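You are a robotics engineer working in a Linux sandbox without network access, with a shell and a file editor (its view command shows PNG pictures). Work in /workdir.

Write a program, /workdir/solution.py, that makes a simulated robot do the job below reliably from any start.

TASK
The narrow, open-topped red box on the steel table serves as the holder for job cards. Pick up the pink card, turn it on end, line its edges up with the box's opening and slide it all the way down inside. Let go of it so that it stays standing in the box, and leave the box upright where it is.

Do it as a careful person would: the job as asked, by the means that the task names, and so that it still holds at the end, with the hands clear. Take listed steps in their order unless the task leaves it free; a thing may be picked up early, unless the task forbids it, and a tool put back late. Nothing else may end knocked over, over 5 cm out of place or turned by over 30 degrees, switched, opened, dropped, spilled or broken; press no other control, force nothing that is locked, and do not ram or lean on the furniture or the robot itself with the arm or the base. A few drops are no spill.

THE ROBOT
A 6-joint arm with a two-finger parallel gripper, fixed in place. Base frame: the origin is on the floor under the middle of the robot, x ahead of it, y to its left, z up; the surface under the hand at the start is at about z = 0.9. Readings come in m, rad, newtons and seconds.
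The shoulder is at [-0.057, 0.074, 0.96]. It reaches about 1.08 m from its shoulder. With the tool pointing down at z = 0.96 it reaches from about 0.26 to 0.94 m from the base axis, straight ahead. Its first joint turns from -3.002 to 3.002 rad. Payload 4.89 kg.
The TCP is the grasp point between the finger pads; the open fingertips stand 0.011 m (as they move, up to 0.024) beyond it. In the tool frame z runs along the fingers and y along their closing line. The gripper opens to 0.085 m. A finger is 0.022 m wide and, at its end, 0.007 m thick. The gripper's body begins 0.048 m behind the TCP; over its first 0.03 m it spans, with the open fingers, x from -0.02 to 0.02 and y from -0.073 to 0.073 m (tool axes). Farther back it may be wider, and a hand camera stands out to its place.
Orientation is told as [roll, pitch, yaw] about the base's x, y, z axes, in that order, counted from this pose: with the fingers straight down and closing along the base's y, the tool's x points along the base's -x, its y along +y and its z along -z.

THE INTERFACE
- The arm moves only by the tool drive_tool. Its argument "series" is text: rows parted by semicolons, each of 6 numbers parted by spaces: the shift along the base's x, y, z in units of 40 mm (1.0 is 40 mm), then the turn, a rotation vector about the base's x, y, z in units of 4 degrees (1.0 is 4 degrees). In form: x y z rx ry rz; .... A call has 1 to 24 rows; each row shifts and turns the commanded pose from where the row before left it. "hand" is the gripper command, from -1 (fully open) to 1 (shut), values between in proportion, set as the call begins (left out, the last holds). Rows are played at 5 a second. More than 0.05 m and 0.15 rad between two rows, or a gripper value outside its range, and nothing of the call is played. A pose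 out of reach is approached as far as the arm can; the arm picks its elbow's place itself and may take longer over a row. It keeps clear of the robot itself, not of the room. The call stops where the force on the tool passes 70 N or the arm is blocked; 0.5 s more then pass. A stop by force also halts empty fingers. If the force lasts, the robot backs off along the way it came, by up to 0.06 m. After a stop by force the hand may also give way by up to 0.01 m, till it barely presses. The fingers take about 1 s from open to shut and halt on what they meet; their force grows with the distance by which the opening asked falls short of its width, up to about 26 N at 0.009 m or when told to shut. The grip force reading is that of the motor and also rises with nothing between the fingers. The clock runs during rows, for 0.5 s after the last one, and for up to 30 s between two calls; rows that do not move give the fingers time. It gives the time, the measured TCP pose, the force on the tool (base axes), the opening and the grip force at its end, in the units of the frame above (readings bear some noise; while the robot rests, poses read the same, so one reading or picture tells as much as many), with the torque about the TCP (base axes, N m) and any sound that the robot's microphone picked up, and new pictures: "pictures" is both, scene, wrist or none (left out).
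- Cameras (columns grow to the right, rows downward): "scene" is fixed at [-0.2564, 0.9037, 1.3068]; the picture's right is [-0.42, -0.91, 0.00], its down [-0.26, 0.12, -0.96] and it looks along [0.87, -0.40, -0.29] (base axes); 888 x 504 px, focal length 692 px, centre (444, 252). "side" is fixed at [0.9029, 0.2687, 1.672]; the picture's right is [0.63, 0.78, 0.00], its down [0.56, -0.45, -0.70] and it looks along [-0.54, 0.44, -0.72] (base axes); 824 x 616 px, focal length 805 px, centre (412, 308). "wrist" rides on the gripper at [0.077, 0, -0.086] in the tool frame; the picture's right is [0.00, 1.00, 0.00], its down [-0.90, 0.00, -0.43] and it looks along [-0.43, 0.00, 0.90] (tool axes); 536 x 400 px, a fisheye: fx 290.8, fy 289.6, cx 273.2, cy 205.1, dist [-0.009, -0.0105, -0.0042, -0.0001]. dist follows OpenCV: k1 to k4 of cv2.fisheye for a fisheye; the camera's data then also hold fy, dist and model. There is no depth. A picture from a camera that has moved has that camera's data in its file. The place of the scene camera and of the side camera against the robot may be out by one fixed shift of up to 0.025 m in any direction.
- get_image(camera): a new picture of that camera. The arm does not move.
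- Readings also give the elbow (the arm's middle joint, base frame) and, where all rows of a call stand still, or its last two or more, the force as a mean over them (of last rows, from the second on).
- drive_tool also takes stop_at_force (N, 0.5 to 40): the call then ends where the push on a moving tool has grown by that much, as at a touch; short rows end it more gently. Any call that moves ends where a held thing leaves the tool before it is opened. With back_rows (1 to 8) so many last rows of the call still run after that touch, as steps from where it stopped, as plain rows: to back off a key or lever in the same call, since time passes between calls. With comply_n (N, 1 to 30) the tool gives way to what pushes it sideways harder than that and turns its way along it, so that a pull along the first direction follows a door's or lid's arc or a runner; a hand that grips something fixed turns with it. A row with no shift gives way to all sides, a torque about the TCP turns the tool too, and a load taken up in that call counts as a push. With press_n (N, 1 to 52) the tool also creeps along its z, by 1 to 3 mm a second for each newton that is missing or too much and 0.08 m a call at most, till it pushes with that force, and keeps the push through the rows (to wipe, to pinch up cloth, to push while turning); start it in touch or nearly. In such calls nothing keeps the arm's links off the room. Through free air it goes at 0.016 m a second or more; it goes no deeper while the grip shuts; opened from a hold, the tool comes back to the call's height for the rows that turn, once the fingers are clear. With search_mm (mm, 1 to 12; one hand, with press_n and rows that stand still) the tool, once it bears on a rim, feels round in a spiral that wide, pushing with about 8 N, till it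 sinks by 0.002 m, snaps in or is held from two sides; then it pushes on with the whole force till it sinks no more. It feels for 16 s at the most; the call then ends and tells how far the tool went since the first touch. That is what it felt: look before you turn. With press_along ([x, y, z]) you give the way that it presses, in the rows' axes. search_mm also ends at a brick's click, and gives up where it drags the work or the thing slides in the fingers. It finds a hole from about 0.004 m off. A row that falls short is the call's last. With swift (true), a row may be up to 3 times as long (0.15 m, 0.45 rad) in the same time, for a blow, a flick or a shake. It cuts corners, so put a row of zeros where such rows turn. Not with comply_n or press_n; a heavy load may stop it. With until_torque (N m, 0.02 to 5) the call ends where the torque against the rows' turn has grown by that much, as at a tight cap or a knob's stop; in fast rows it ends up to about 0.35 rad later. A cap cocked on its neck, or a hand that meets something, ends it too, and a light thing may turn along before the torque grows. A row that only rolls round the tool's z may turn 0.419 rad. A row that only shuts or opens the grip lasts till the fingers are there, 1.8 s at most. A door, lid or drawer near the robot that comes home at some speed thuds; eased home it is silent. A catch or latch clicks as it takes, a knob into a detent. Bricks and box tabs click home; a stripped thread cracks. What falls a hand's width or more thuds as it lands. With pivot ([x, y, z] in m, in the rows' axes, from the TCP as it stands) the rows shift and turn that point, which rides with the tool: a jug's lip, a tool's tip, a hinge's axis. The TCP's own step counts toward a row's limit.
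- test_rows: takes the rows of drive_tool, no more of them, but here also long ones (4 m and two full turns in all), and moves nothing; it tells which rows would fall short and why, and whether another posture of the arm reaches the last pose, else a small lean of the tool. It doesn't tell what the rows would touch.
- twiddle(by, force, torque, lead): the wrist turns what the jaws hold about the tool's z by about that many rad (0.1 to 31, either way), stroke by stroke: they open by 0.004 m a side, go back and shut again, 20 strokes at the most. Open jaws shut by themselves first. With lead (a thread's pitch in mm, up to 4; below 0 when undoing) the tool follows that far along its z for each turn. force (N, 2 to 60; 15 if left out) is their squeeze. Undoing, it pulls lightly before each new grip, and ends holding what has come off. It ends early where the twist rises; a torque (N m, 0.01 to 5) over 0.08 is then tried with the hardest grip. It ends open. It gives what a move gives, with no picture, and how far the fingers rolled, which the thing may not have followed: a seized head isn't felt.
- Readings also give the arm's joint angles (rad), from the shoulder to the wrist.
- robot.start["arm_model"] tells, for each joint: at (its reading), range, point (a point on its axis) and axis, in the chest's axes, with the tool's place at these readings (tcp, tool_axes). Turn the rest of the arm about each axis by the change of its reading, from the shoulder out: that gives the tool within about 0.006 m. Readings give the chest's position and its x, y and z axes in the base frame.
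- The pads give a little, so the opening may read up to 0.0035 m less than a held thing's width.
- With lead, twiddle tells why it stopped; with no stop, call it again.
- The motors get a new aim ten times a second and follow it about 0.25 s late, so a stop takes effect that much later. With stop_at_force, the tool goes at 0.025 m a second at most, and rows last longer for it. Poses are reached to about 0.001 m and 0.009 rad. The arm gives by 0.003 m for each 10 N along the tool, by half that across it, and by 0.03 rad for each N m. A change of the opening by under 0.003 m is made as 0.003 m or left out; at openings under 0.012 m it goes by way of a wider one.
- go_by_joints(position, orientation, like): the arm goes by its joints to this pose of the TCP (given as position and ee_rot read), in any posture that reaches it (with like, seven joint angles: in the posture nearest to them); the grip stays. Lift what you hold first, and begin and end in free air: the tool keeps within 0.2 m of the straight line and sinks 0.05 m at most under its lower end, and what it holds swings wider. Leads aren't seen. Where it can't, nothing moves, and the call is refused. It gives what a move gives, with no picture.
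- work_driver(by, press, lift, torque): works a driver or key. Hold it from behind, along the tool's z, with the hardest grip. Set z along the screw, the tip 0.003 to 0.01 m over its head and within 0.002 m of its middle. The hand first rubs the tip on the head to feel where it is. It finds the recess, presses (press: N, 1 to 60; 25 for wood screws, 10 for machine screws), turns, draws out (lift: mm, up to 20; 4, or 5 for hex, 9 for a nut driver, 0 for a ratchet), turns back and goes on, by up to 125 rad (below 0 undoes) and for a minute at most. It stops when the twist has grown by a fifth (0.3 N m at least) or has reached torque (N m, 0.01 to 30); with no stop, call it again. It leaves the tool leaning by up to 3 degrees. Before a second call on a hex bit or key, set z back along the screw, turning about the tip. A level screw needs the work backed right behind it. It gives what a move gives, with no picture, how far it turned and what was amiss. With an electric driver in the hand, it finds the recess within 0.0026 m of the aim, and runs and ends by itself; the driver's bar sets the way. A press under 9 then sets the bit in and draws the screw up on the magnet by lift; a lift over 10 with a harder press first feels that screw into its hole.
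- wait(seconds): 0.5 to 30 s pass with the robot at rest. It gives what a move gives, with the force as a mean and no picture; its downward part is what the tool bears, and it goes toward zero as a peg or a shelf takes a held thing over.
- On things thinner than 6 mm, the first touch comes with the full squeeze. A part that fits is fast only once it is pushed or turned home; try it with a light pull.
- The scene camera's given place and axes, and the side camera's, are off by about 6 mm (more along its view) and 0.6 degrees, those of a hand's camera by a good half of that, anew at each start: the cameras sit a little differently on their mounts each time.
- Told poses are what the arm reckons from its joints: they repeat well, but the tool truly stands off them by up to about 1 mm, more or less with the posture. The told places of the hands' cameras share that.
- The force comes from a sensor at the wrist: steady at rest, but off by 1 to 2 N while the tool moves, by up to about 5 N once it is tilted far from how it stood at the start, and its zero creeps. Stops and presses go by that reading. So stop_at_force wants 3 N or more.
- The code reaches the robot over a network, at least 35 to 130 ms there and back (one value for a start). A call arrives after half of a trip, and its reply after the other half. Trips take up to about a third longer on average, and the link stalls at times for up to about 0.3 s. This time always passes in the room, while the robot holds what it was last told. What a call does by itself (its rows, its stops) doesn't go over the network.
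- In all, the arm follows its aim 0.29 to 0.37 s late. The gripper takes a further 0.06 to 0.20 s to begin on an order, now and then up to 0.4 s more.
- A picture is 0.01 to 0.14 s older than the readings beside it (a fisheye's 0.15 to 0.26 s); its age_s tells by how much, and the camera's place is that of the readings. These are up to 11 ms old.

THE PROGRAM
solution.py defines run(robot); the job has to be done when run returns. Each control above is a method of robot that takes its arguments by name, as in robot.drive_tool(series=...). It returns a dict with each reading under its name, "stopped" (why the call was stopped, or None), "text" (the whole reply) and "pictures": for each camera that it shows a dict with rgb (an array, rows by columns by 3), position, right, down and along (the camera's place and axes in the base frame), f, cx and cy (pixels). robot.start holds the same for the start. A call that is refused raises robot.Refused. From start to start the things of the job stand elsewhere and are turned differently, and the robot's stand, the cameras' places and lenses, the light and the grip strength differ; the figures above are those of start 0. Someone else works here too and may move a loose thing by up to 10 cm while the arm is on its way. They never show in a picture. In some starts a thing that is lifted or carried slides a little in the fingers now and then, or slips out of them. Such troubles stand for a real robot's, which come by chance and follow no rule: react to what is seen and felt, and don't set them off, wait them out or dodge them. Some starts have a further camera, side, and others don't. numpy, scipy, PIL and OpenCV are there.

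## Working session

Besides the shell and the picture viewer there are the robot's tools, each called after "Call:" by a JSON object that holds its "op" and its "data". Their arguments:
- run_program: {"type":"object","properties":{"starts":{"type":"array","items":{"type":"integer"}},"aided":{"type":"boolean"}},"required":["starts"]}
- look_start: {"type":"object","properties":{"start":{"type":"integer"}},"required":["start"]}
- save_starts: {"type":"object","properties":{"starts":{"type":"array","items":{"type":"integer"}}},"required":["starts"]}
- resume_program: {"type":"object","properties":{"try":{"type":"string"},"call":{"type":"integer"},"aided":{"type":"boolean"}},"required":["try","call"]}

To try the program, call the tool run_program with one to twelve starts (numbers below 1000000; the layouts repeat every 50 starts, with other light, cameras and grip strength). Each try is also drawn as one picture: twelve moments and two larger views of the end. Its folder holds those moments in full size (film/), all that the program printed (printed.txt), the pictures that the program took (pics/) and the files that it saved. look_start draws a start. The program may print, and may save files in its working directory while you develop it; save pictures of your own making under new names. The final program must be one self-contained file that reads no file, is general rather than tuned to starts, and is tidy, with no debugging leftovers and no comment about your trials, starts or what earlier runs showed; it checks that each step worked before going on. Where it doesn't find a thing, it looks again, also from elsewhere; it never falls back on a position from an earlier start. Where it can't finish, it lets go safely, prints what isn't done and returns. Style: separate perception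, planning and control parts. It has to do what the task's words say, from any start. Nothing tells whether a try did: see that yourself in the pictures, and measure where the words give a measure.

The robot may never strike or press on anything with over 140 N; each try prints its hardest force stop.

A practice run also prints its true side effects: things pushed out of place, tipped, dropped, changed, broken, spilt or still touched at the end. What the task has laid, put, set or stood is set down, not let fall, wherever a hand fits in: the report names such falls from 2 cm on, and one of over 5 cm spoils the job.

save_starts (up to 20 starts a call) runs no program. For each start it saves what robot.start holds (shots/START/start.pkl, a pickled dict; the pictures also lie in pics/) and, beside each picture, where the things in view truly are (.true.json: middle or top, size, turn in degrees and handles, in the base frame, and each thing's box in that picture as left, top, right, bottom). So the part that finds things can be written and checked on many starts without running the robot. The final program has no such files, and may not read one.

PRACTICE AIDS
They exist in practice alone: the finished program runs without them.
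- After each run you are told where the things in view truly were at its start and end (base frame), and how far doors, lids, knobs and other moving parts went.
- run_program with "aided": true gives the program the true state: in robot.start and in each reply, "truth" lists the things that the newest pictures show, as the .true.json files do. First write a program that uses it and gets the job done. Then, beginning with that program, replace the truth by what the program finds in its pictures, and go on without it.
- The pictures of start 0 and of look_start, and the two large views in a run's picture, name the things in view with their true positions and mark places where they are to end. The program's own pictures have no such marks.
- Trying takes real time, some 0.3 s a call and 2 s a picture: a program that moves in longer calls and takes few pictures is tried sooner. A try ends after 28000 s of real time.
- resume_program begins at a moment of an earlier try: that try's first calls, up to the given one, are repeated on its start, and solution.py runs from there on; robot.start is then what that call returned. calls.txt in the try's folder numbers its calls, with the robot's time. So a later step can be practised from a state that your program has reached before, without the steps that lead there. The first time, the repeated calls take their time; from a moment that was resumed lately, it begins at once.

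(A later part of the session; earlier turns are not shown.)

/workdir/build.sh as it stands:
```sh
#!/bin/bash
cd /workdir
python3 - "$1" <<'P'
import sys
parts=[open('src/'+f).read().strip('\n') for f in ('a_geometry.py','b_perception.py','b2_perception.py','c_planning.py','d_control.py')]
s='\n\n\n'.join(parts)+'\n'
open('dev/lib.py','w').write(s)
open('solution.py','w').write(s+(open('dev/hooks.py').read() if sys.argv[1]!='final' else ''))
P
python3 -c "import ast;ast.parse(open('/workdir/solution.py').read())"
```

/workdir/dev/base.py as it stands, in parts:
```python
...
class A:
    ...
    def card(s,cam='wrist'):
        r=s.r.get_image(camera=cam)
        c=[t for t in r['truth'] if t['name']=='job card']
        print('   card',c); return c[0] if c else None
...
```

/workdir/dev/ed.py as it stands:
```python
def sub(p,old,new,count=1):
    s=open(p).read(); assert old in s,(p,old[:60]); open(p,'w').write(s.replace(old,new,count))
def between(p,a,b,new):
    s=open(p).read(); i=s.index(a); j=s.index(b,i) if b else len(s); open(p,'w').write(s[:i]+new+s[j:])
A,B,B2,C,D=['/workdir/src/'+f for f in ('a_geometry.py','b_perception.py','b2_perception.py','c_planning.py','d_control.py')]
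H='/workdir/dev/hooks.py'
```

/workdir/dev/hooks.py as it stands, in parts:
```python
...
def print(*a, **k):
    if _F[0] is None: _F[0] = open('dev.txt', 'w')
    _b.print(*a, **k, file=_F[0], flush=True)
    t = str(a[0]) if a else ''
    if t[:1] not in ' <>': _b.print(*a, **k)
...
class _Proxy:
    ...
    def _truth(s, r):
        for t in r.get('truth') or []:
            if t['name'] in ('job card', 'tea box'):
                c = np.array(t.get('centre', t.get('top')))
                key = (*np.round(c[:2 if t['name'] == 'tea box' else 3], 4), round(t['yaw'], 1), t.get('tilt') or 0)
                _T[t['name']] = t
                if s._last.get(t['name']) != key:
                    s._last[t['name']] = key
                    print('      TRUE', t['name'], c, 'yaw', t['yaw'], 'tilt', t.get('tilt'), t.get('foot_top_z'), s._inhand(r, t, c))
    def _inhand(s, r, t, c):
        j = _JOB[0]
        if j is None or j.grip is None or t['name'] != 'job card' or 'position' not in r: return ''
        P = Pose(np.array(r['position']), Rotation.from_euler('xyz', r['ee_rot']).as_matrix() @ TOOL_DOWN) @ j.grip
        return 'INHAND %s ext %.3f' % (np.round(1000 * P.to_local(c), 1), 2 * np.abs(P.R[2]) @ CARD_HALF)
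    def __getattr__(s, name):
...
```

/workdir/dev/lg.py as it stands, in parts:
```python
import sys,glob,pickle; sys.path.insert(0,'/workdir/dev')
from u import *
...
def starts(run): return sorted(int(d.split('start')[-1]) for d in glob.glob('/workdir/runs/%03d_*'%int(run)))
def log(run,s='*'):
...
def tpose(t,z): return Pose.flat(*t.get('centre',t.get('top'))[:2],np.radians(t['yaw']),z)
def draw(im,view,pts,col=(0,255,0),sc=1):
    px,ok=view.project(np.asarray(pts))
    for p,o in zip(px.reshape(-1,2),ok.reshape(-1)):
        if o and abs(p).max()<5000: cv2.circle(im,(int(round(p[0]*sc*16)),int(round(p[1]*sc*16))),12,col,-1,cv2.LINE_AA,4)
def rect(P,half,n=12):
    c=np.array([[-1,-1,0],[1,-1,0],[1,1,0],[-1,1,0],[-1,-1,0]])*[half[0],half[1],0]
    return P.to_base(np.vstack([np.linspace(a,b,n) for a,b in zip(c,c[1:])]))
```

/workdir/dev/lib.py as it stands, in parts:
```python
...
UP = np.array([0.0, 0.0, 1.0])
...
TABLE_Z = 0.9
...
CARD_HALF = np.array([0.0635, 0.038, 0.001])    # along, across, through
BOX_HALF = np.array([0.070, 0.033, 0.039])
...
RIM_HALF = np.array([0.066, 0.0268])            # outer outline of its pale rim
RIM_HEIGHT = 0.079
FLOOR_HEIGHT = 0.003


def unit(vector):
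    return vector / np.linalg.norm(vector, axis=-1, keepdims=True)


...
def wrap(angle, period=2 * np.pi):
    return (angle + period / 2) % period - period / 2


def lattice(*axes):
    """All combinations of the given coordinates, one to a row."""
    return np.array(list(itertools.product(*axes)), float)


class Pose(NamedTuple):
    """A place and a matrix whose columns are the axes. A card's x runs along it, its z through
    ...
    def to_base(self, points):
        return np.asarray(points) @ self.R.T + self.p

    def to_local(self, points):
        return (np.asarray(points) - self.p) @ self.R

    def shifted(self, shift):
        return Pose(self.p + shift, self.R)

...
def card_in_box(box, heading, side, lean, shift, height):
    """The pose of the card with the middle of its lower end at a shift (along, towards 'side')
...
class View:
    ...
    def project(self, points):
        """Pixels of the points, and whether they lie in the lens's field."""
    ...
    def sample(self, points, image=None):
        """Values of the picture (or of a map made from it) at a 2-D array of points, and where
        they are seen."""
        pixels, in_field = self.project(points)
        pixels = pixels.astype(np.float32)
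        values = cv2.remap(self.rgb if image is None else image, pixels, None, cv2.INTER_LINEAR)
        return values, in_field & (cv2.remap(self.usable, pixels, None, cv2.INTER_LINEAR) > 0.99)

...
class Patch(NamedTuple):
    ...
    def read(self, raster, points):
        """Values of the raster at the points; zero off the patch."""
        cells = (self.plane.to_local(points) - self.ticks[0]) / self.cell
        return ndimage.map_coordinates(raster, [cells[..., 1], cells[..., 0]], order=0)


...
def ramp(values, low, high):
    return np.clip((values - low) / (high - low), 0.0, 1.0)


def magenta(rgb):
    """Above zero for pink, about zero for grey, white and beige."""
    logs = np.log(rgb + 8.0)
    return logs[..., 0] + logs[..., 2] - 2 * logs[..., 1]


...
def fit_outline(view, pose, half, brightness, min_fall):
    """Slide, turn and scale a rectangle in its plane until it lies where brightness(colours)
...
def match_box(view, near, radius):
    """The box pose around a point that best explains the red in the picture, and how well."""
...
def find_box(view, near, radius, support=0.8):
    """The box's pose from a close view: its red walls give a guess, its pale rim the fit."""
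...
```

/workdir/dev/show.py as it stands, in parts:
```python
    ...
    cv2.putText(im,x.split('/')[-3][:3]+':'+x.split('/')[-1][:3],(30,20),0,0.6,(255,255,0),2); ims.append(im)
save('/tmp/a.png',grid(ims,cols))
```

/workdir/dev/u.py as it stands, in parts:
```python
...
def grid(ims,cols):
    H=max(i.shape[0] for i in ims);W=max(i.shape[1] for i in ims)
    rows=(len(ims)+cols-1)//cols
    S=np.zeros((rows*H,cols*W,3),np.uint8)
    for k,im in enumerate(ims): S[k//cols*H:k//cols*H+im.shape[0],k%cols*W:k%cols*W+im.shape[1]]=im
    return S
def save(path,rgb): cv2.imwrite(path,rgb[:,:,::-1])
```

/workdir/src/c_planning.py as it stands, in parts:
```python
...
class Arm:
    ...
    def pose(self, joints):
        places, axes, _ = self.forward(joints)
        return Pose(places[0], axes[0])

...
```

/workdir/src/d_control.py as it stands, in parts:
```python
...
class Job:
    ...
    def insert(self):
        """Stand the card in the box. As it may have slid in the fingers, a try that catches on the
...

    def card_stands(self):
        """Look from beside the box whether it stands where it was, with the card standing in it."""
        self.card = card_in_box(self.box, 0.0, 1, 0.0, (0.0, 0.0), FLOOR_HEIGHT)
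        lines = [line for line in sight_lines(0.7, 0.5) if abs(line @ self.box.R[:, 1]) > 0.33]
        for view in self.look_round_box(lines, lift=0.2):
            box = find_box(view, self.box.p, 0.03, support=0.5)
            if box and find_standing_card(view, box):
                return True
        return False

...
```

```bash
cd /workdir; cat > dev/t_lu.py <<'E'
import sys; sys.path.insert(0,'/workdir/dev')
from lg import *
ims=[]
for run in eval(sys.argv[1]):
  for s in starts(run):
    L,_=log(run,s)
    for e in L:
        if e['step'][-1:]==['line_up']:
            v=e['view']; b=e['job']['box']
            guess,q=match_box(v,b.p,0.135)
            rim=fit_outline(v,guess.shifted(RIM_HEIGHT*UP),RIM_HALF,lambda rgb: np.log(rgb[..., 1] + 10.0), 0.08)
            ok=find_box(v,b.p,0.135)
            t=e['T'].get('tea box'); T=tpose(t,0.9) if t else b
            print(run,s,'q %.2f'%q,'guess',T.to_local(guess.p)[:2].round(3),'%.0f'%np.degrees(wrap(guess.yaw-T.yaw,np.pi)),'sup %.2f vis %.2f sc %.3f'%rim[1:],'err',None if ok is None else (T.to_local(ok.p)[:2].round(4),round(np.degrees(wrap(ok.yaw-T.yaw,np.pi)),1)),'before',T.to_local(b.p)[:2].round(4))
            im=e['pic']['rgb'].copy(); draw(im,v,rect(rim.pose,RIM_HALF*rim.scale,6)); cv2.putText(im,str(s),(5,25),0,0.8,(255,255,0),2)
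            ims.append(cv2.resize(im,None,fx=0.7,fy=0.7,interpolation=cv2.INTER_AREA))
save('/tmp/a.png',grid(ims[:12],4))
E
python dev/t_lu.py "[21]"
```

```text
21 51 q 1.02 guess [-0.01  -0.001] 4 sup 0.94 vis 1.00 sc 1.014 err (array([-0.0039,  0.001 ]), np.float64(0.2)) before [-0.0007 -0.0001]
21 56 q 1.06 guess [-0.012 -0.001] -2 sup 0.96 vis 1.00 sc 0.994 err (array([-0.0037,  0.0007]), np.float64(0.2)) before [-0.0008  0.001 ]
21 60 q 1.04 guess [-0.006 -0.011] 8 sup 0.43 vis 1.00 sc 1.024 err None before [-0.0011  0.0013]
21 69 q 0.85 guess [ 0.012 -0.003] -2 sup 0.96 vis 1.00 sc 0.988 err (array([0.0046, 0.0004]), np.float64(-0.1)) before [-0.0008 -0.0012]
21 70 q 0.95 guess [0.007 0.004] -0 sup 0.96 vis 1.00 sc 1.018 err (array([0.002 , 0.0022]), np.float64(0.1)) before [-0.0001  0.0016]
21 73 q 1.05 guess [0.008 0.008] 5 sup 0.77 vis 1.00 sc 1.012 err None before [-0.      0.0029]
21 74 q 1.07 guess [-0.007 -0.002] -1 sup 0.93 vis 1.00 sc 1.026 err (array([-0.0014,  0.0009]), np.float64(0.3)) before [-0.0015  0.0007]
21 79 q 1.04 guess [-0.007 -0.011] 7 sup 0.35 vis 1.00 sc 1.009 err None before [0.     0.0012]
```

View /tmp/a.png

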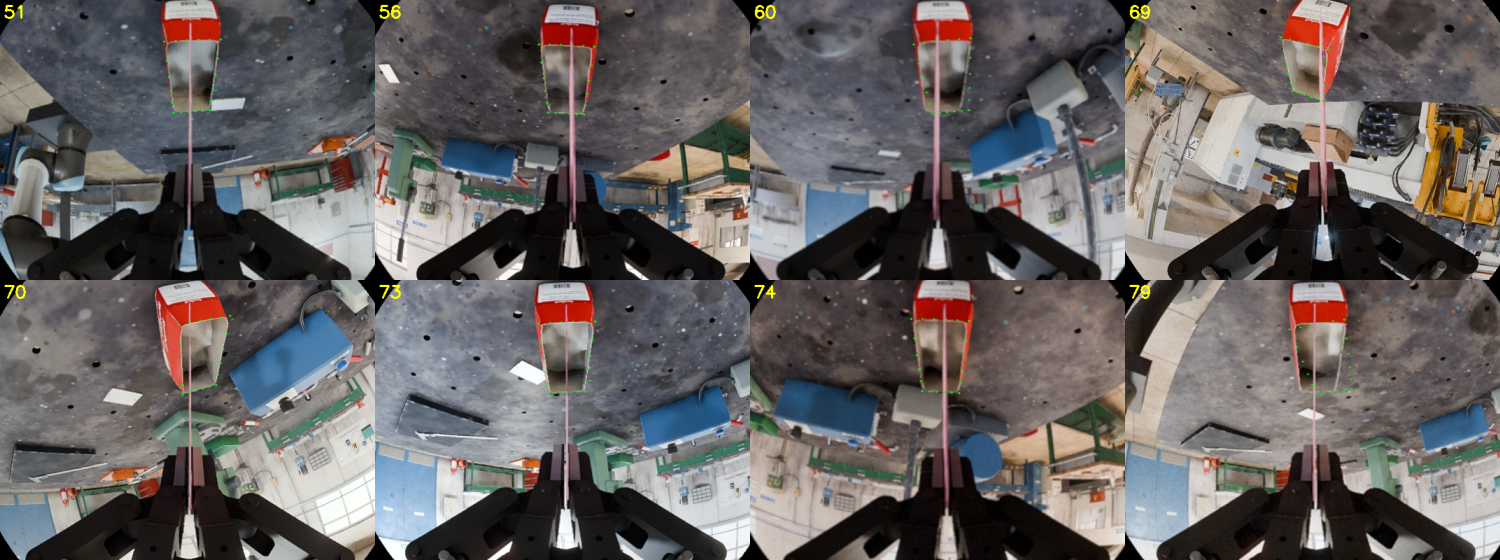

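```bash
cd /workdir; cat > dev/t_pk.py <<'E'
import sys; sys.path.insert(0,'/workdir/dev')
from lg import *
ims=[]
def pinkness(rgb):
    red, green, blue = np.moveaxis(rgb, -1, 0)
    return ramp(magenta(rgb),0.08,0.2)*ramp(blue/(green+1),0.9,1.0)*ramp(red/(green+1),1.02,1.1)*(1-ramp(red/(green+1),1.7,2.0))*ramp(green,40,70)
for run,s in [(21,51),(21,56),(21,60),(21,69),(21,70),(21,73),(21,74),(21,79),(20,50),(20,52),(20,53),(20,55),(20,61),(20,76)]:
    L,_=log(run,s)
    for e in [e for e in L if e['step'][-1:]==['card_stands']][-3 if s==51 else -1:]:
        v=e['view']; px,_=v.project(e['job']['box'].p+0.07*UP); x,y=px.astype(int)
        x=np.clip(x,100,436); y=np.clip(y,100,300)
        im=e['pic']['rgb'][y-100:y+100,x-100:x+100]
        p=pinkness(cv2.GaussianBlur(im.astype(np.float32),(0,0),0.8))
        ims.append(np.hstack([im,np.repeat((255*p).astype(np.uint8)[...,None],3,-1)]))
save('/tmp/a.png',grid(ims,4))
E
python dev/t_pk.py
```

```text
Traceback (most recent call last):
  File "/workdir/dev/t_pk.py", line 15, in <module>
    save('/tmp/a.png',grid(ims,4))
                      ~~~~^^^^^^^
  File "/workdir/dev/u.py", line 26, in grid
    H=max(i.shape[0] for i in ims);W=max(i.shape[1] for i in ims)
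ValueError: max() iterable argument is empty
```

View /tmp/a.png

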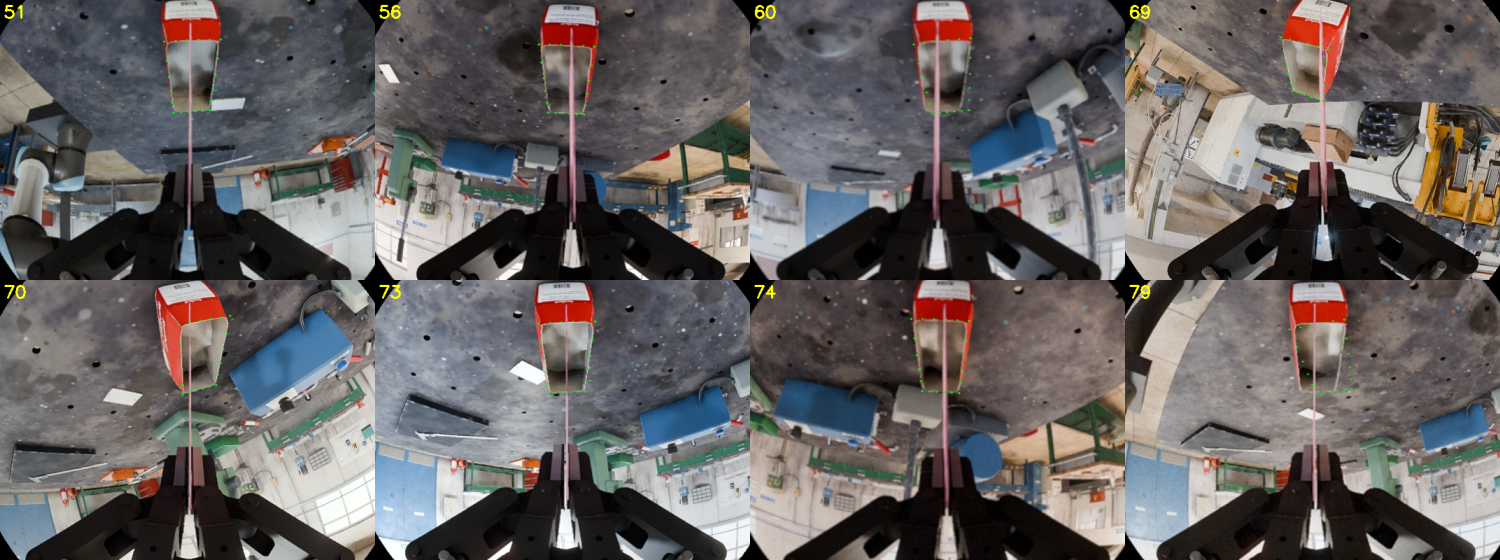

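```bash
cd /workdir; sed -i "s/e\['step'\]\[-1:\]==\['card_stands'\]/'card_stands' in e['step']/" dev/t_pk.py; sed -i "s/e\['step'\]\[-1:\]==\['line_up'\]/'line_up' in e['step'] and 'measure_box' not in e['step']/" dev/t_lu.py; python dev/t_pk.py
```

```text
(no output)
```

View /tmp/a.png

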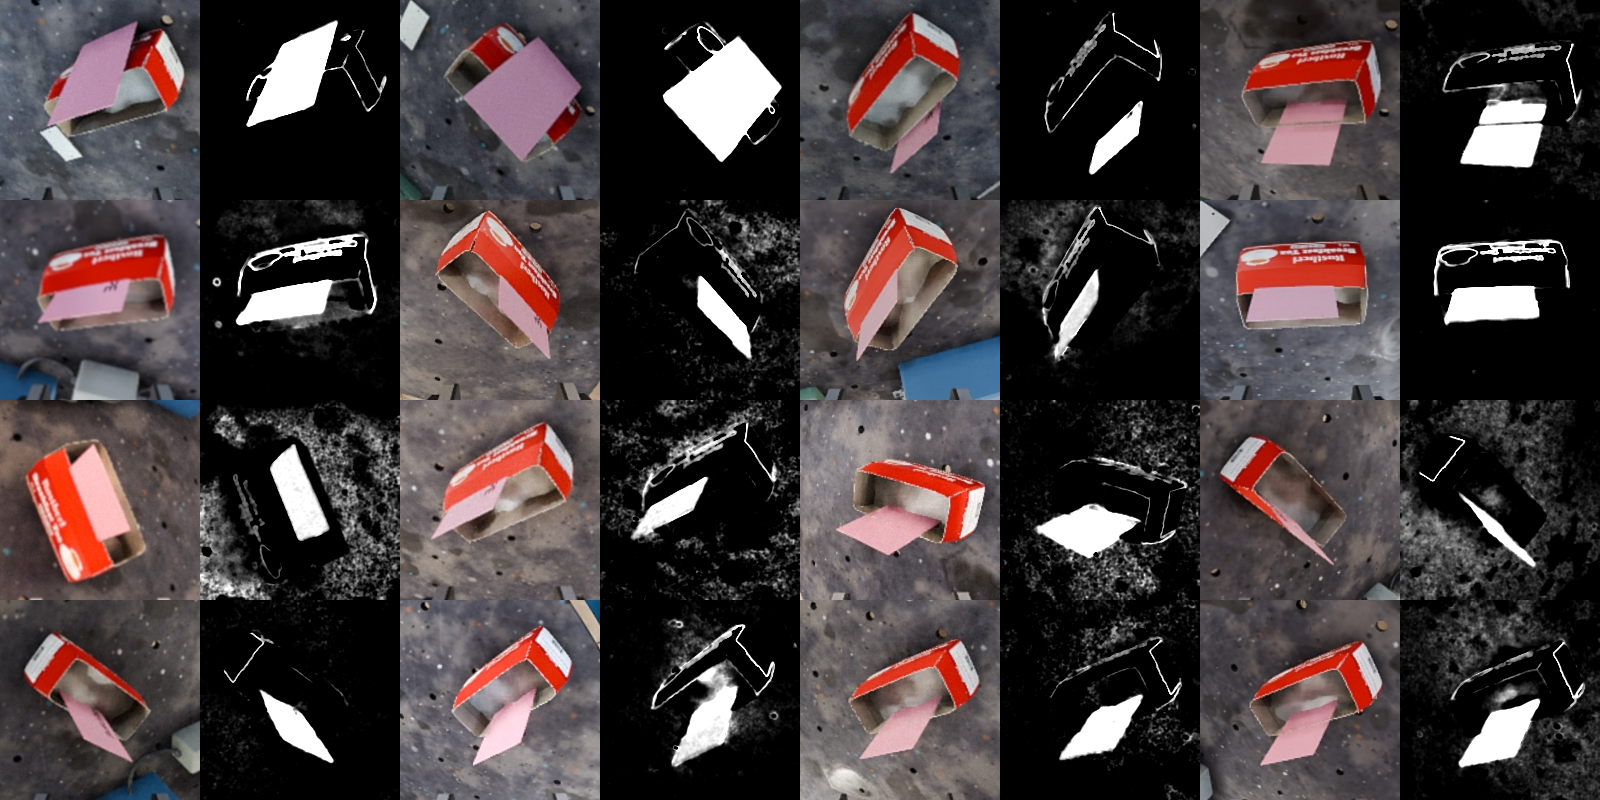

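```bash
cd /workdir; python - <<'E'
import sys; sys.path.insert(0,'/workdir/dev')
from ed import *
between(B,"def find_box(",None,'''def fit_box(view, guess, support=0.8):
    """Refine a guess of the box's pose by its pale rim; None if the rim isn't there."""
    rim = fit_outline(view, guess.shifted(RIM_HEIGHT * UP), RIM_HALF,
                      lambda rgb: np.log(rgb[..., 1] + 10.0), 0.08)
    good = rim.support > support and rim.visible > 0.6 and abs(rim.scale - 1) < 0.08
    return rim.pose.shifted(-RIM_HEIGHT * UP) if good else None


def find_box(view, near):
    """The box's pose from a close view: its red walls give a guess, its rim the fit."""
    guess, quality = match_box(view, near, 0.135)
    return fit_box(view, guess) if quality > 0.3 else None


def pinkness(view):
    """How surely each pixel shows the card, taking the picture's usual colour for grey."""
    logs = np.log(cv2.GaussianBlur(view.rgb, (0, 0), 0.8) + 8.0)
    red, green, blue = np.moveaxis(logs - np.median(logs[view.usable > 0], 0), -1, 0)
    tinted = ramp(red + blue - 2 * green, 0.1, 0.26) * ramp(red - green, 0.08, 0.16)
    pink = tinted * ramp(green - red, -0.75, -0.6) * ramp(green, -0.3, -0.1)
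    return cv2.medianBlur(pink.astype(np.float32), 5)


def behind_walls(view, box, points):
    """Whether the box's walls hide the points from the camera."""
    eye, points = box.to_local(view.pose.p), box.to_local(points)
    to_rim = (eye - points) * np.maximum((RIM_HEIGHT - points[..., 2:]) / (eye[2] - points[..., 2:]), 0)
    inside = [(np.abs(points + share * to_rim)[..., :2] < RIM_HALF + 0.003).all(-1)
              for share in (0.0, 0.33, 0.67, 1.0)]
    return np.any(inside, 0) != np.all(inside, 0)


def find_card_at_box(views, box):
    """The pose of a card that rests anyhow in, on or against the box, or None. It is the one whose
    visible part covers the most pink, and the least else, in all the views."""
    pinks, rng = [pinkness(view) for view in views], np.random.default_rng(0)
    face = lattice(np.linspace(-0.92, 0.92, 12), np.linspace(-0.87, 0.87, 8), [0.0]) * CARD_HALF

    def evidence(points):
        """For each view and point: +1 if it looks pink, -1 if not, 0 if it can't be seen."""
        samples = (view.sample(points, pink) for view, pink in zip(views, pinks))
        return np.array([(2 * values - 1) * (seen & ~behind_walls(view, box, points))
                         for view, (values, seen) in zip(views, samples)])

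    def cover(places, axes):
        """For each view and pose: the pink share of the card, weighted by how squarely it shows."""
        points = np.einsum("nij,kj->nki", axes, face) + places[:, None]
        facing = np.array([np.abs((axes[..., 2] * unit(view.pose.p - places)).sum(1)) for view in views])
        sunk = np.maximum(TABLE_Z + 0.002 - points[..., 2].min(1), 0)
        return facing[..., None] * evidence(points) - 10 * sunk[:, None]

    span = np.arange(-0.18, 0.1801, 0.006)
    cells = box.to_base(lattice(span, span, np.arange(0.003, 0.15, 0.006)).reshape(len(span), -1, 3))
    votes = evidence(cells)
    hull = cells[(votes.sum(0) > 1.5) & (votes.min(0) > -0.5)]
    if len(hull) < 20:
        return None
    places, axes = rng.choice(hull, 3000), Rotation.random(3000, rng).as_matrix()
    for keep, spread in zip([40] * 6 + [10] * 8 + [3] * 12, np.geomspace(0.25, 0.015, 26)):
        best = np.argsort(-cover(places, axes).sum((0, 2)))[:keep]
        ...
''')
E
cat > /tmp/new.py <<'E'
    places, axes = rng.choice(hull, 3000), Rotation.random(3000, rng).as_matrix()
    leaders = np.argsort(-cover(places, axes).sum((0, 2)))[:24]
    places, axes = places[leaders], axes[leaders]
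    for spread in np.geomspace(0.25, 0.015, 24):
        moves = spread * rng.normal(size=(2, len(places), 24, 3)) * (np.arange(24) > 0)[:, None]
        turns = Rotation.from_rotvec(moves[0].reshape(-1, 3)).as_matrix()
        places = (places[:, None] + 0.04 * moves[1]).reshape(-1, 3)
        axes = turns @ np.repeat(axes, 24, 0)
        scores = cover(places, axes).sum((0, 2)).reshape(-1, 24)
        best = (scores.argmax(1) + 24 * np.arange(len(scores)))[np.argsort(-scores.max(1))]
        best = best[:max(len(best) - 1, 4)]
        places, axes = places[best], axes[best]
    shown = cover(places[:1], axes[:1])
    print('   cover %.2f purity %.2f hull %d' % (shown.sum() / len(face), shown.sum() / np.abs(shown).sum(), len(hull)))
    good = shown.sum() > 0.25 * len(face) and shown.sum() > 0.75 * np.abs(shown).sum()
    return Pose(places[0], axes[0]) if good else None
E
python - <<'E'
import sys; sys.path.insert(0,'/workdir/dev')
from ed import *
between(B,"    places, axes = rng.choice(hull",None,open('/tmp/new.py').read())
E
./build.sh dev; cat > dev/t_pr.py <<'E'
import sys,time; sys.path.insert(0,'/workdir/dev')
from lg import *
ims=[]
for run,s in eval(sys.argv[1]):
    L,_=log(run,s)
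    idx=[i for i,e in enumerate(L) if {'card_stands','inspect_box'}&set(e['step'])]
    groups=[]
    for i in idx:
        if groups and groups[-1][-1]==i-1 and len(groups[-1])<3: groups[-1].append(i)
        else: groups.append([i])
    for g in groups:
        es=[L[i] for i in g]; box=es[0]['job']['box']; t0=time.process_time()
        c=find_card_at_box([e['view'] for e in es],box)
        t=next((e['T']['job card'] for e in es if 'job card' in e['T']),None)
        print(run,s,len(es),'%.1fs'%(time.process_time()-t0),None if c is None else (c.p.round(3),'tilt %.0f'%np.degrees(np.arccos(abs(c.R[2,2]))),'ext %.3f'%(2*np.abs(c.R[2])@CARD_HALF)),'true',t and (t['centre'],t['tilt'],t.get('foot_top_z')))
        for e in es:
            v=e['view']; px,_=v.project(box.p+0.07*UP); x,y=px.astype(int); x=np.clip(x,100,436); y=np.clip(y,100,300)
            im=e['pic']['rgb'].copy()
            if c: draw(im,v,rect(c,CARD_HALF,8))
            ims.append(np.hstack([im[y-100:y+100,x-100:x+100],np.repeat((255*pinkness(v)).astype(np.uint8)[y-100:y+100,x-100:x+100,None],3,-1)]))
save('/tmp/a.png',grid(ims[:20],4))
E
python dev/t_pr.py "[(21,51),(21,56),(21,60),(21,69),(21,70),(21,73),(21,74),(21,79),(20,50),(20,52),(20,53),(20,55),(20,61),(20,76)]"
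```

```text
   cover 1.31 purity 1.00 hull 1012
21 51 3 0.8s (array([0.497, 0.421, 0.965]), 'tilt 76', 'ext 0.125') true ([0.496, 0.422, 0.962], 102, [0.9, 1.025])
21 56 1 0.0s None true ([0.577, 0.639, 0.966], 97, [0.903, 1.029])
21 60 1 0.0s None true ([0.766, 0.276, 0.966], 97, [0.903, 1.029])
21 69 1 0.1s None true ([0.395, 0.896, 0.966], 99, [0.903, 1.029])
21 70 1 0.0s None true ([0.753, 0.594, 0.965], 79, [0.903, 1.028])
21 73 1 0.0s None true ([0.823, 0.052, 0.966], 82, [0.903, 1.029])
   cover 0.22 purity 0.94 hull 22
21 74 2 0.5s None true ([0.837, 0.182, 0.966], 81, [0.903, 1.029])
21 79 1 0.0s None true ([0.362, 0.606, 0.966], 97, [0.903, 1.029])
20 50 1 0.0s None true ([0.655, 0.84, 0.966], 97, [0.903, 1.029])
20 52 1 0.0s None true ([0.551, 0.883, 0.966], 81, [0.903, 1.029])
20 53 1 0.0s None true ([0.729, 0.707, 0.966], 83, [0.903, 1.029])
20 55 1 0.0s None true ([0.351, 0.541, 0.966], 95, [0.903, 1.03])
20 61 1 0.0s None true ([0.4, 0.578, 0.966], 96, [0.903, 1.029])
20 76 1 0.0s None true ([0.646, 0.657, 0.966], 99, [0.903, 1.029])
```

View /tmp/a.png

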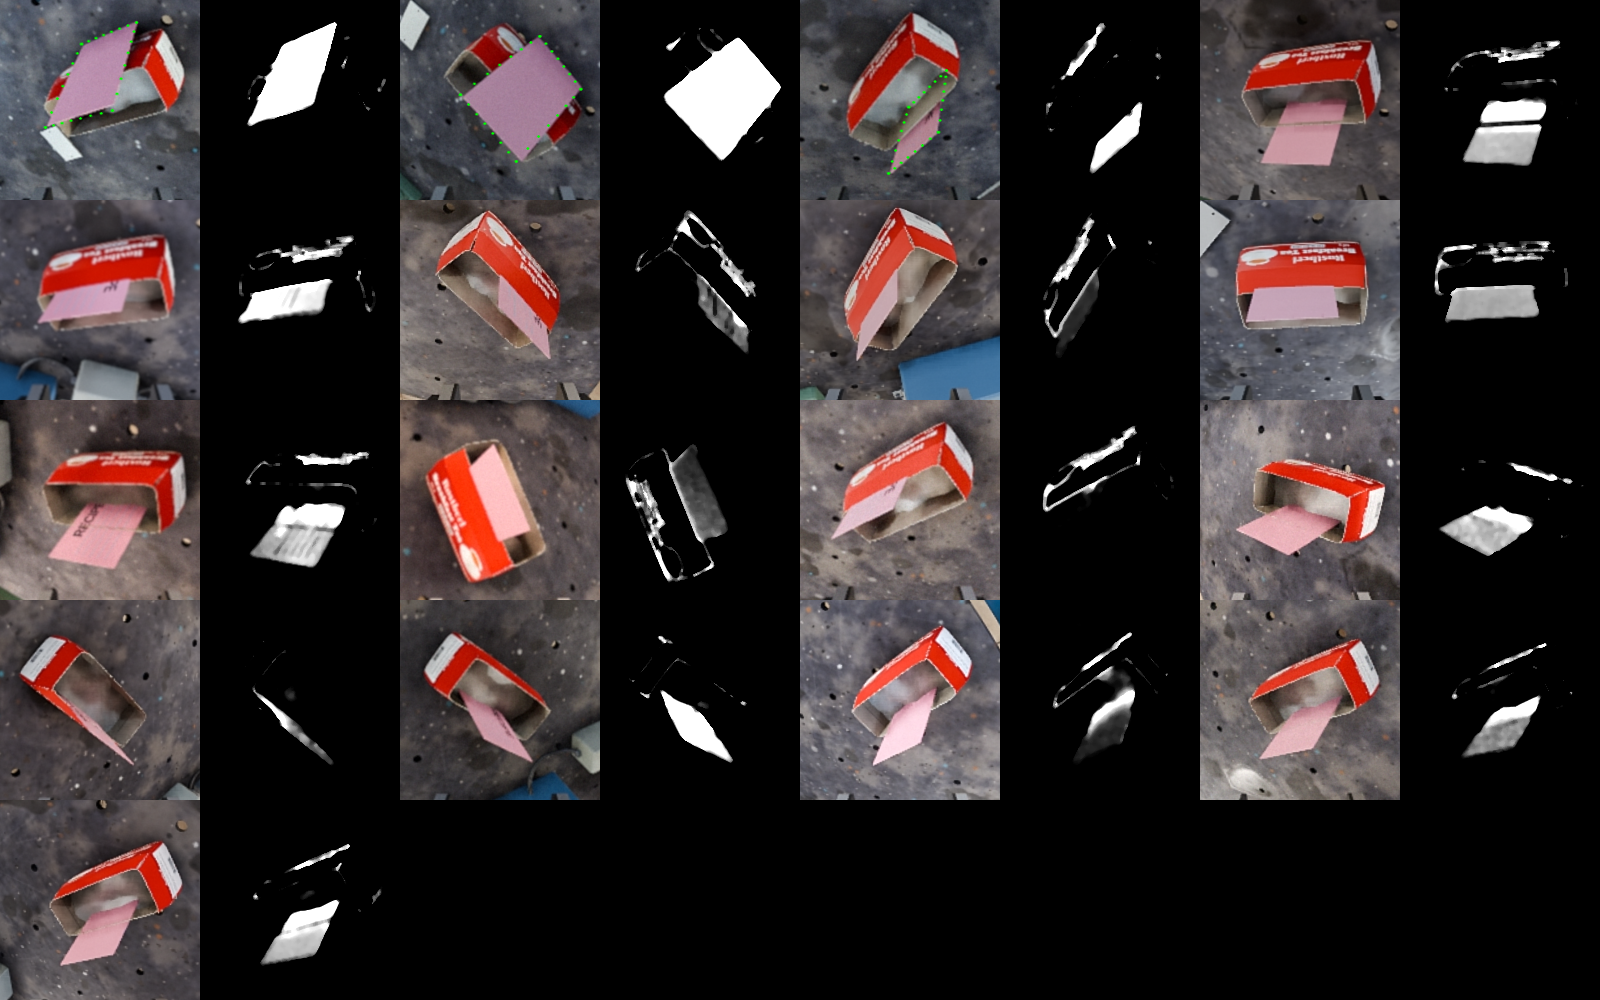

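```bash
cd /workdir; python - <<'E'
import sys; sys.path.insert(0,'/workdir/dev')
from ed import *
between(B,"def pinkness(","def behind_walls(",'''def pinkness(view):
    """How surely each pixel shows the card: pink, not red, and paler or pinker than the table."""
    rgb = cv2.GaussianBlur(view.rgb, (0, 0), 0.8)
    table = np.median(rgb[view.usable > 0], 0)
    red, green, blue = np.moveaxis(np.log(rgb + 8.0), -1, 0)
    standing_out = magenta(rgb) - magenta(table) + 0.3 * (green - np.log(table[1] + 8.0))
    pink = np.minimum.reduce([ramp(magenta(rgb), 0.03, 0.11), ramp(standing_out, 0.13, 0.23),
                              ramp(green - red, -0.7, -0.55), ramp(blue - green, -0.1, -0.03)])
    return cv2.medianBlur(pink.astype(np.float32), 5)


''')
E
./build.sh dev; python dev/t_pr.py "[(21,51),(21,56),(21,60),(21,69),(21,70),(21,73),(21,74),(21,79),(20,50),(20,52),(20,53),(20,55),(20,61),(20,76)]" | grep -v " 1 0.[01]s"
```

```text
   cover 1.33 purity 1.00 hull 1099
21 51 3 0.8s (array([0.496, 0.424, 0.967]), 'tilt 77', 'ext 0.124') true ([0.496, 0.422, 0.962], 102, [0.9, 1.025])
   cover 0.60 purity 0.75 hull 645
21 74 2 0.5s (array([0.833, 0.185, 0.975]), 'tilt 88', 'ext 0.129') true ([0.837, 0.182, 0.966], 81, [0.903, 1.029])
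```

View /tmp/a.png

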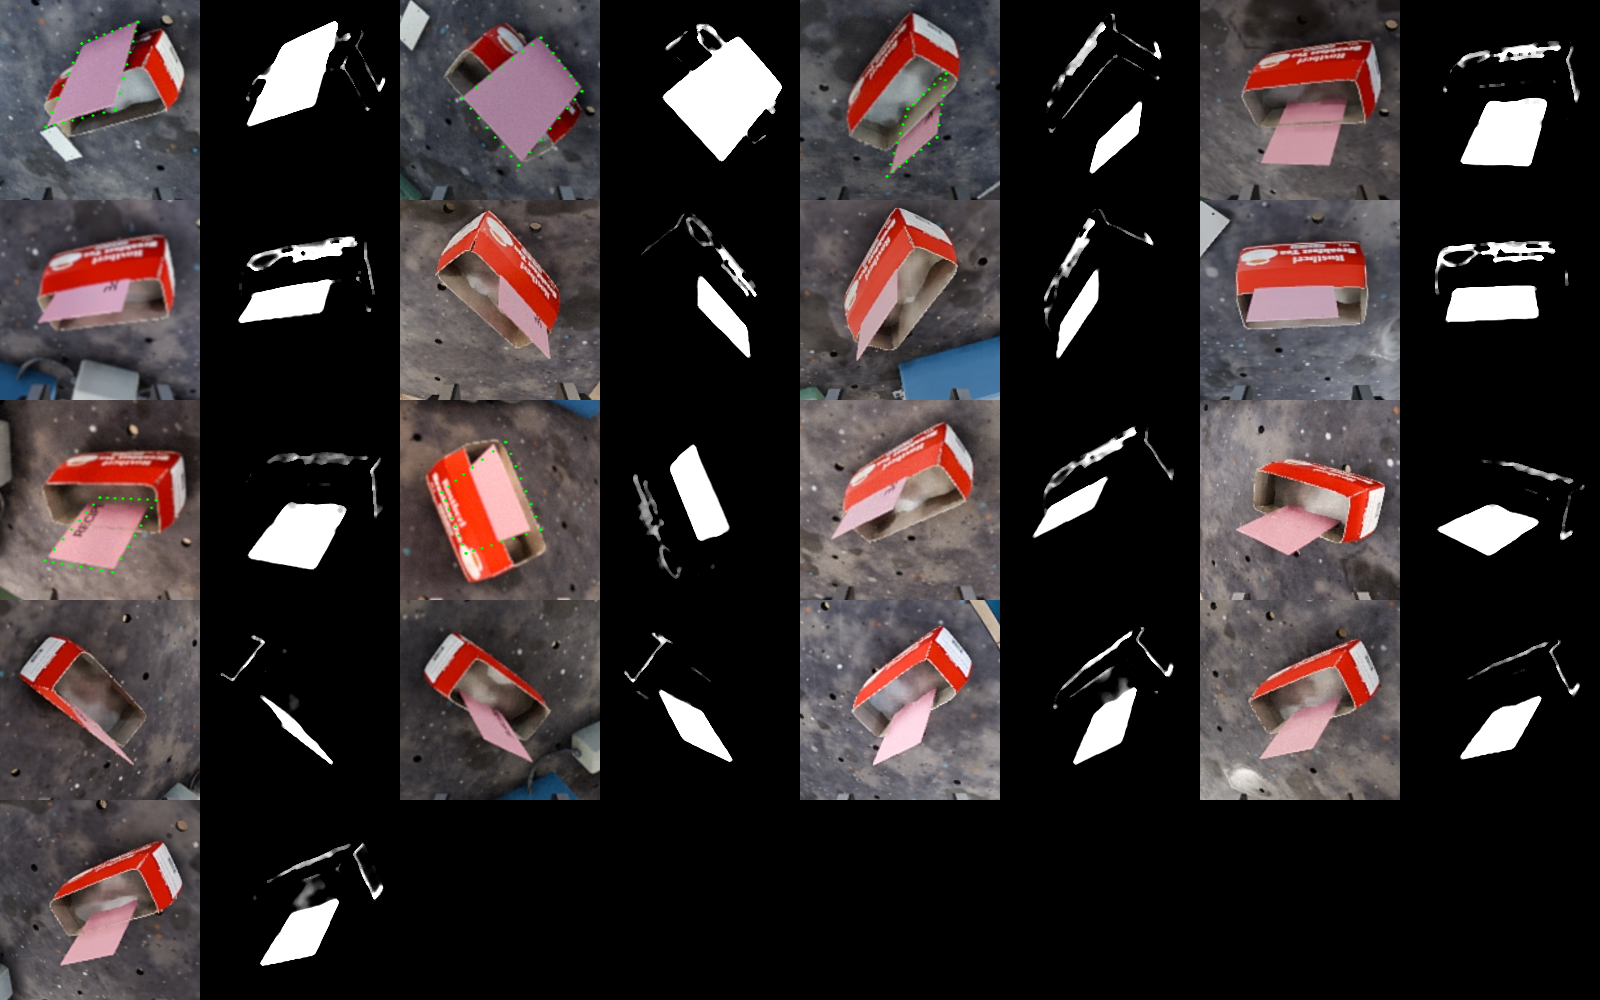

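```bash
cd /workdir; python - <<'E'
import sys; sys.path.insert(0,'/workdir/dev')
from ed import *
sub(B,"face = lattice(np.linspace(-0.92, 0.92, 12), np.linspace(-0.87, 0.87, 8), [0.0]) * CARD_HALF","face = lattice(np.linspace(-1, 1, 13), np.linspace(-1, 1, 8), [0.0]) * (CARD_HALF - 0.001)")
sub(B,"sunk = np.maximum(TABLE_Z + 0.002 - points[..., 2].min(1), 0)","sunk = np.maximum(TABLE_Z - points[..., 2].min(1), 0)")
E
./build.sh dev; python dev/t_pr.py "[(21,51),(21,74)]" 
```

```text
   cover 1.26 purity 1.00 hull 1099
21 51 3 0.9s (array([0.497, 0.422, 0.963]), 'tilt 77', 'ext 0.124') true ([0.496, 0.422, 0.962], 102, [0.9, 1.025])
   cover 0.50 purity 0.65 hull 645
21 74 2 0.5s None true ([0.837, 0.182, 0.966], 81, [0.903, 1.029])
```

```bash
cd /workdir; python - <<'E'
import sys,time; sys.path.insert(0,'/workdir/dev')
from lg import *
L,_=log(21,74)
es=[e for e in L if 'card_stands' in e['step']]; box=es[0]['job']['box']
t=es[0]['T']['job card']; c=box.to_local(t['centre']); print(c, es[0]['T']['tea box'], box.p, np.degrees(box.yaw))
lean=np.radians(9); side=np.sign(c[1])
C=card_in_box(box,0,side,lean,(c[0],abs(c[1])-0.0635*np.sin(lean)),0.003)
face = lattice(np.linspace(-1, 1, 13), np.linspace(-1, 1, 8), [0.0]) * (CARD_HALF - 0.001)
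ims=[]
for e in es:
    v=e['view']; P=C.to_base(face)[None]; val,seen=v.sample(P,pinkness(v)); hid=behind_walls(v,box,P)
    print(((2*val-1)*~hid).reshape(13,8).T.round(0).astype(int))
    im=cv2.resize(e['pic']['rgb'],None,fx=2,fy=2); draw(im,v,P[~hid],sc=2); draw(im,v,P[hid],(0,0,255),sc=2); draw(im,v,rect(box.shifted(RIM_HEIGHT*UP),RIM_HALF),(255,255,0),sc=2)
    px,_=v.project(box.p+0.07*UP); x,y=(2*px).astype(int); ims.append(im[max(y-200,0):y+200,x-200:x+200])
save('/tmp/a.png',grid(ims,2))
E
```

```text
[0.0013 0.0255 0.066 ] {'name': 'tea box', 'centre': [0.843, 0.158, 0.939], 'size': [0.14, 0.066, 0.078], 'yaw': -160.0, 'tilt': 0, 'foot_top_z': [0.9, 0.978]} [0.8446 0.1576 0.9   ] 20.300244396271673
[[ 1  1  1  1  1  1  1  1  1 -1 -1 -1 -1]
 [ 1  1  1  1  1  1  1  1  1 -1 -1 -1 -1]
 [ 1  1  1  1  1  1  1  1  1  0 -1 -1 -1]
 [ 1  1  1  1  1  1  1  1  1 -1 -1 -1 -1]
 [ 1  1  1  1  1  1  1  1  1 -1 -1 -1 -1]
 [ 1  1  1  1  1  1  1  1  1 -1 -1 -1 -1]
 [ 1  1  1  1  1  1  1  1  1 -1 -1 -1 -1]
 [ 1  1  1  1  1  1  1  1  1 -1 -1 -1 -1]]
[[ 1  1  1  1  1  0  0  0  0  0  0  0  0]
 [ 1  1  1  1  1  1  0  0  0  0  0  0  0]
 [ 1  1  1  1  1  1  0  0  0  0  0  0  0]
 [ 1  1  1  1  1  1  0  0  0  0  0  0  0]
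 [ 1  1  1  1  1  1  0  0  0  0  0  0  0]
 [ 1  1  1  1  1  0  0  0  0  0  0  0  0]
 [ 1  1  1  1  1  0  0  0  0  0  0  0  0]
 [ 1  1  1  1  1 -1  0  0  0  0  0  0  0]]
```

View /tmp/a.png

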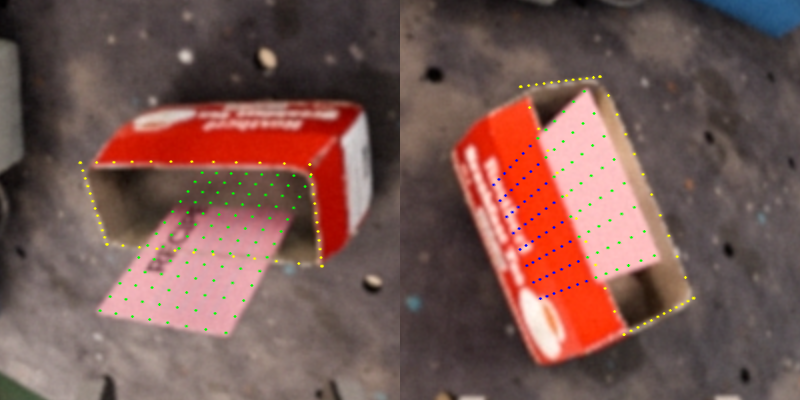

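```bash
cd /workdir; python - <<'E'
import sys; sys.path.insert(0,'/workdir/dev')
from ed import *
sub(A,"FLOOR_HEIGHT = 0.003\n","FLOOR_HEIGHT = 0.003\nFILL_HEIGHT = 0.05                              # what is lower in the box can't be seen\n")
between(B,"def behind_walls(","def find_card_at_box(",'''def hidden_by_box(view, box, points):
    """Whether the box's walls or its filling hide the points from the camera."""
    eye, points = box.to_local(view.pose.p), box.to_local(points)
    height = points[..., 2:]
    to_rim = (eye - points) * np.maximum((RIM_HEIGHT - height) / (eye[2] - height), 0)
    inside = [(np.abs(points + share * to_rim)[..., :2] < RIM_HALF + 0.002).all(-1)
              for share in (0.0, 0.33, 0.67, 1.0)]
    return np.any(inside, 0) & ~(np.all(inside, 0) & (height[..., 0] > FILL_HEIGHT))


''')
sub(B,"behind_walls(view, box, points))","hidden_by_box(view, box, points))")
sub(B,'''    return Pose(places[0], axes[0]) if good else None
''','''    return Pose(places[0], axes[0]) if good else None


def stands_in(box, card):
    """Whether the card stands on end with its lower edge down in the box."""
    down = -np.sign(card.R[2, 0])
    corners = box.to_local(card.to_base(lattice([down], [-1, 1], [0]) * CARD_HALF))
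    inside = (np.abs(corners[:, :2]) < BOX_HALF[:2] + 0.01).all()
    middle = box.to_local(card.p) + card.R[:, 0] @ box.R * (0.065 - card.p[2] + TABLE_Z) / card.R[2, 0]
    return inside and corners[:, 2].max() < 0.02 and (np.abs(middle[:2]) < RIM_HALF + 0.003).all()
''')
E
./build.sh dev; python dev/t_pr.py "[(21,51),(21,74)]" 
```

```text
   cover 1.26 purity 1.00 hull 1041
21 51 3 0.9s (array([0.497, 0.422, 0.963]), 'tilt 78', 'ext 0.125') true ([0.496, 0.422, 0.962], 102, [0.9, 1.025])
   cover 0.58 purity 1.00 hull 637
21 74 2 0.5s (array([0.836, 0.179, 0.965]), 'tilt 79', 'ext 0.127') true ([0.837, 0.182, 0.966], 81, [0.903, 1.029])
```

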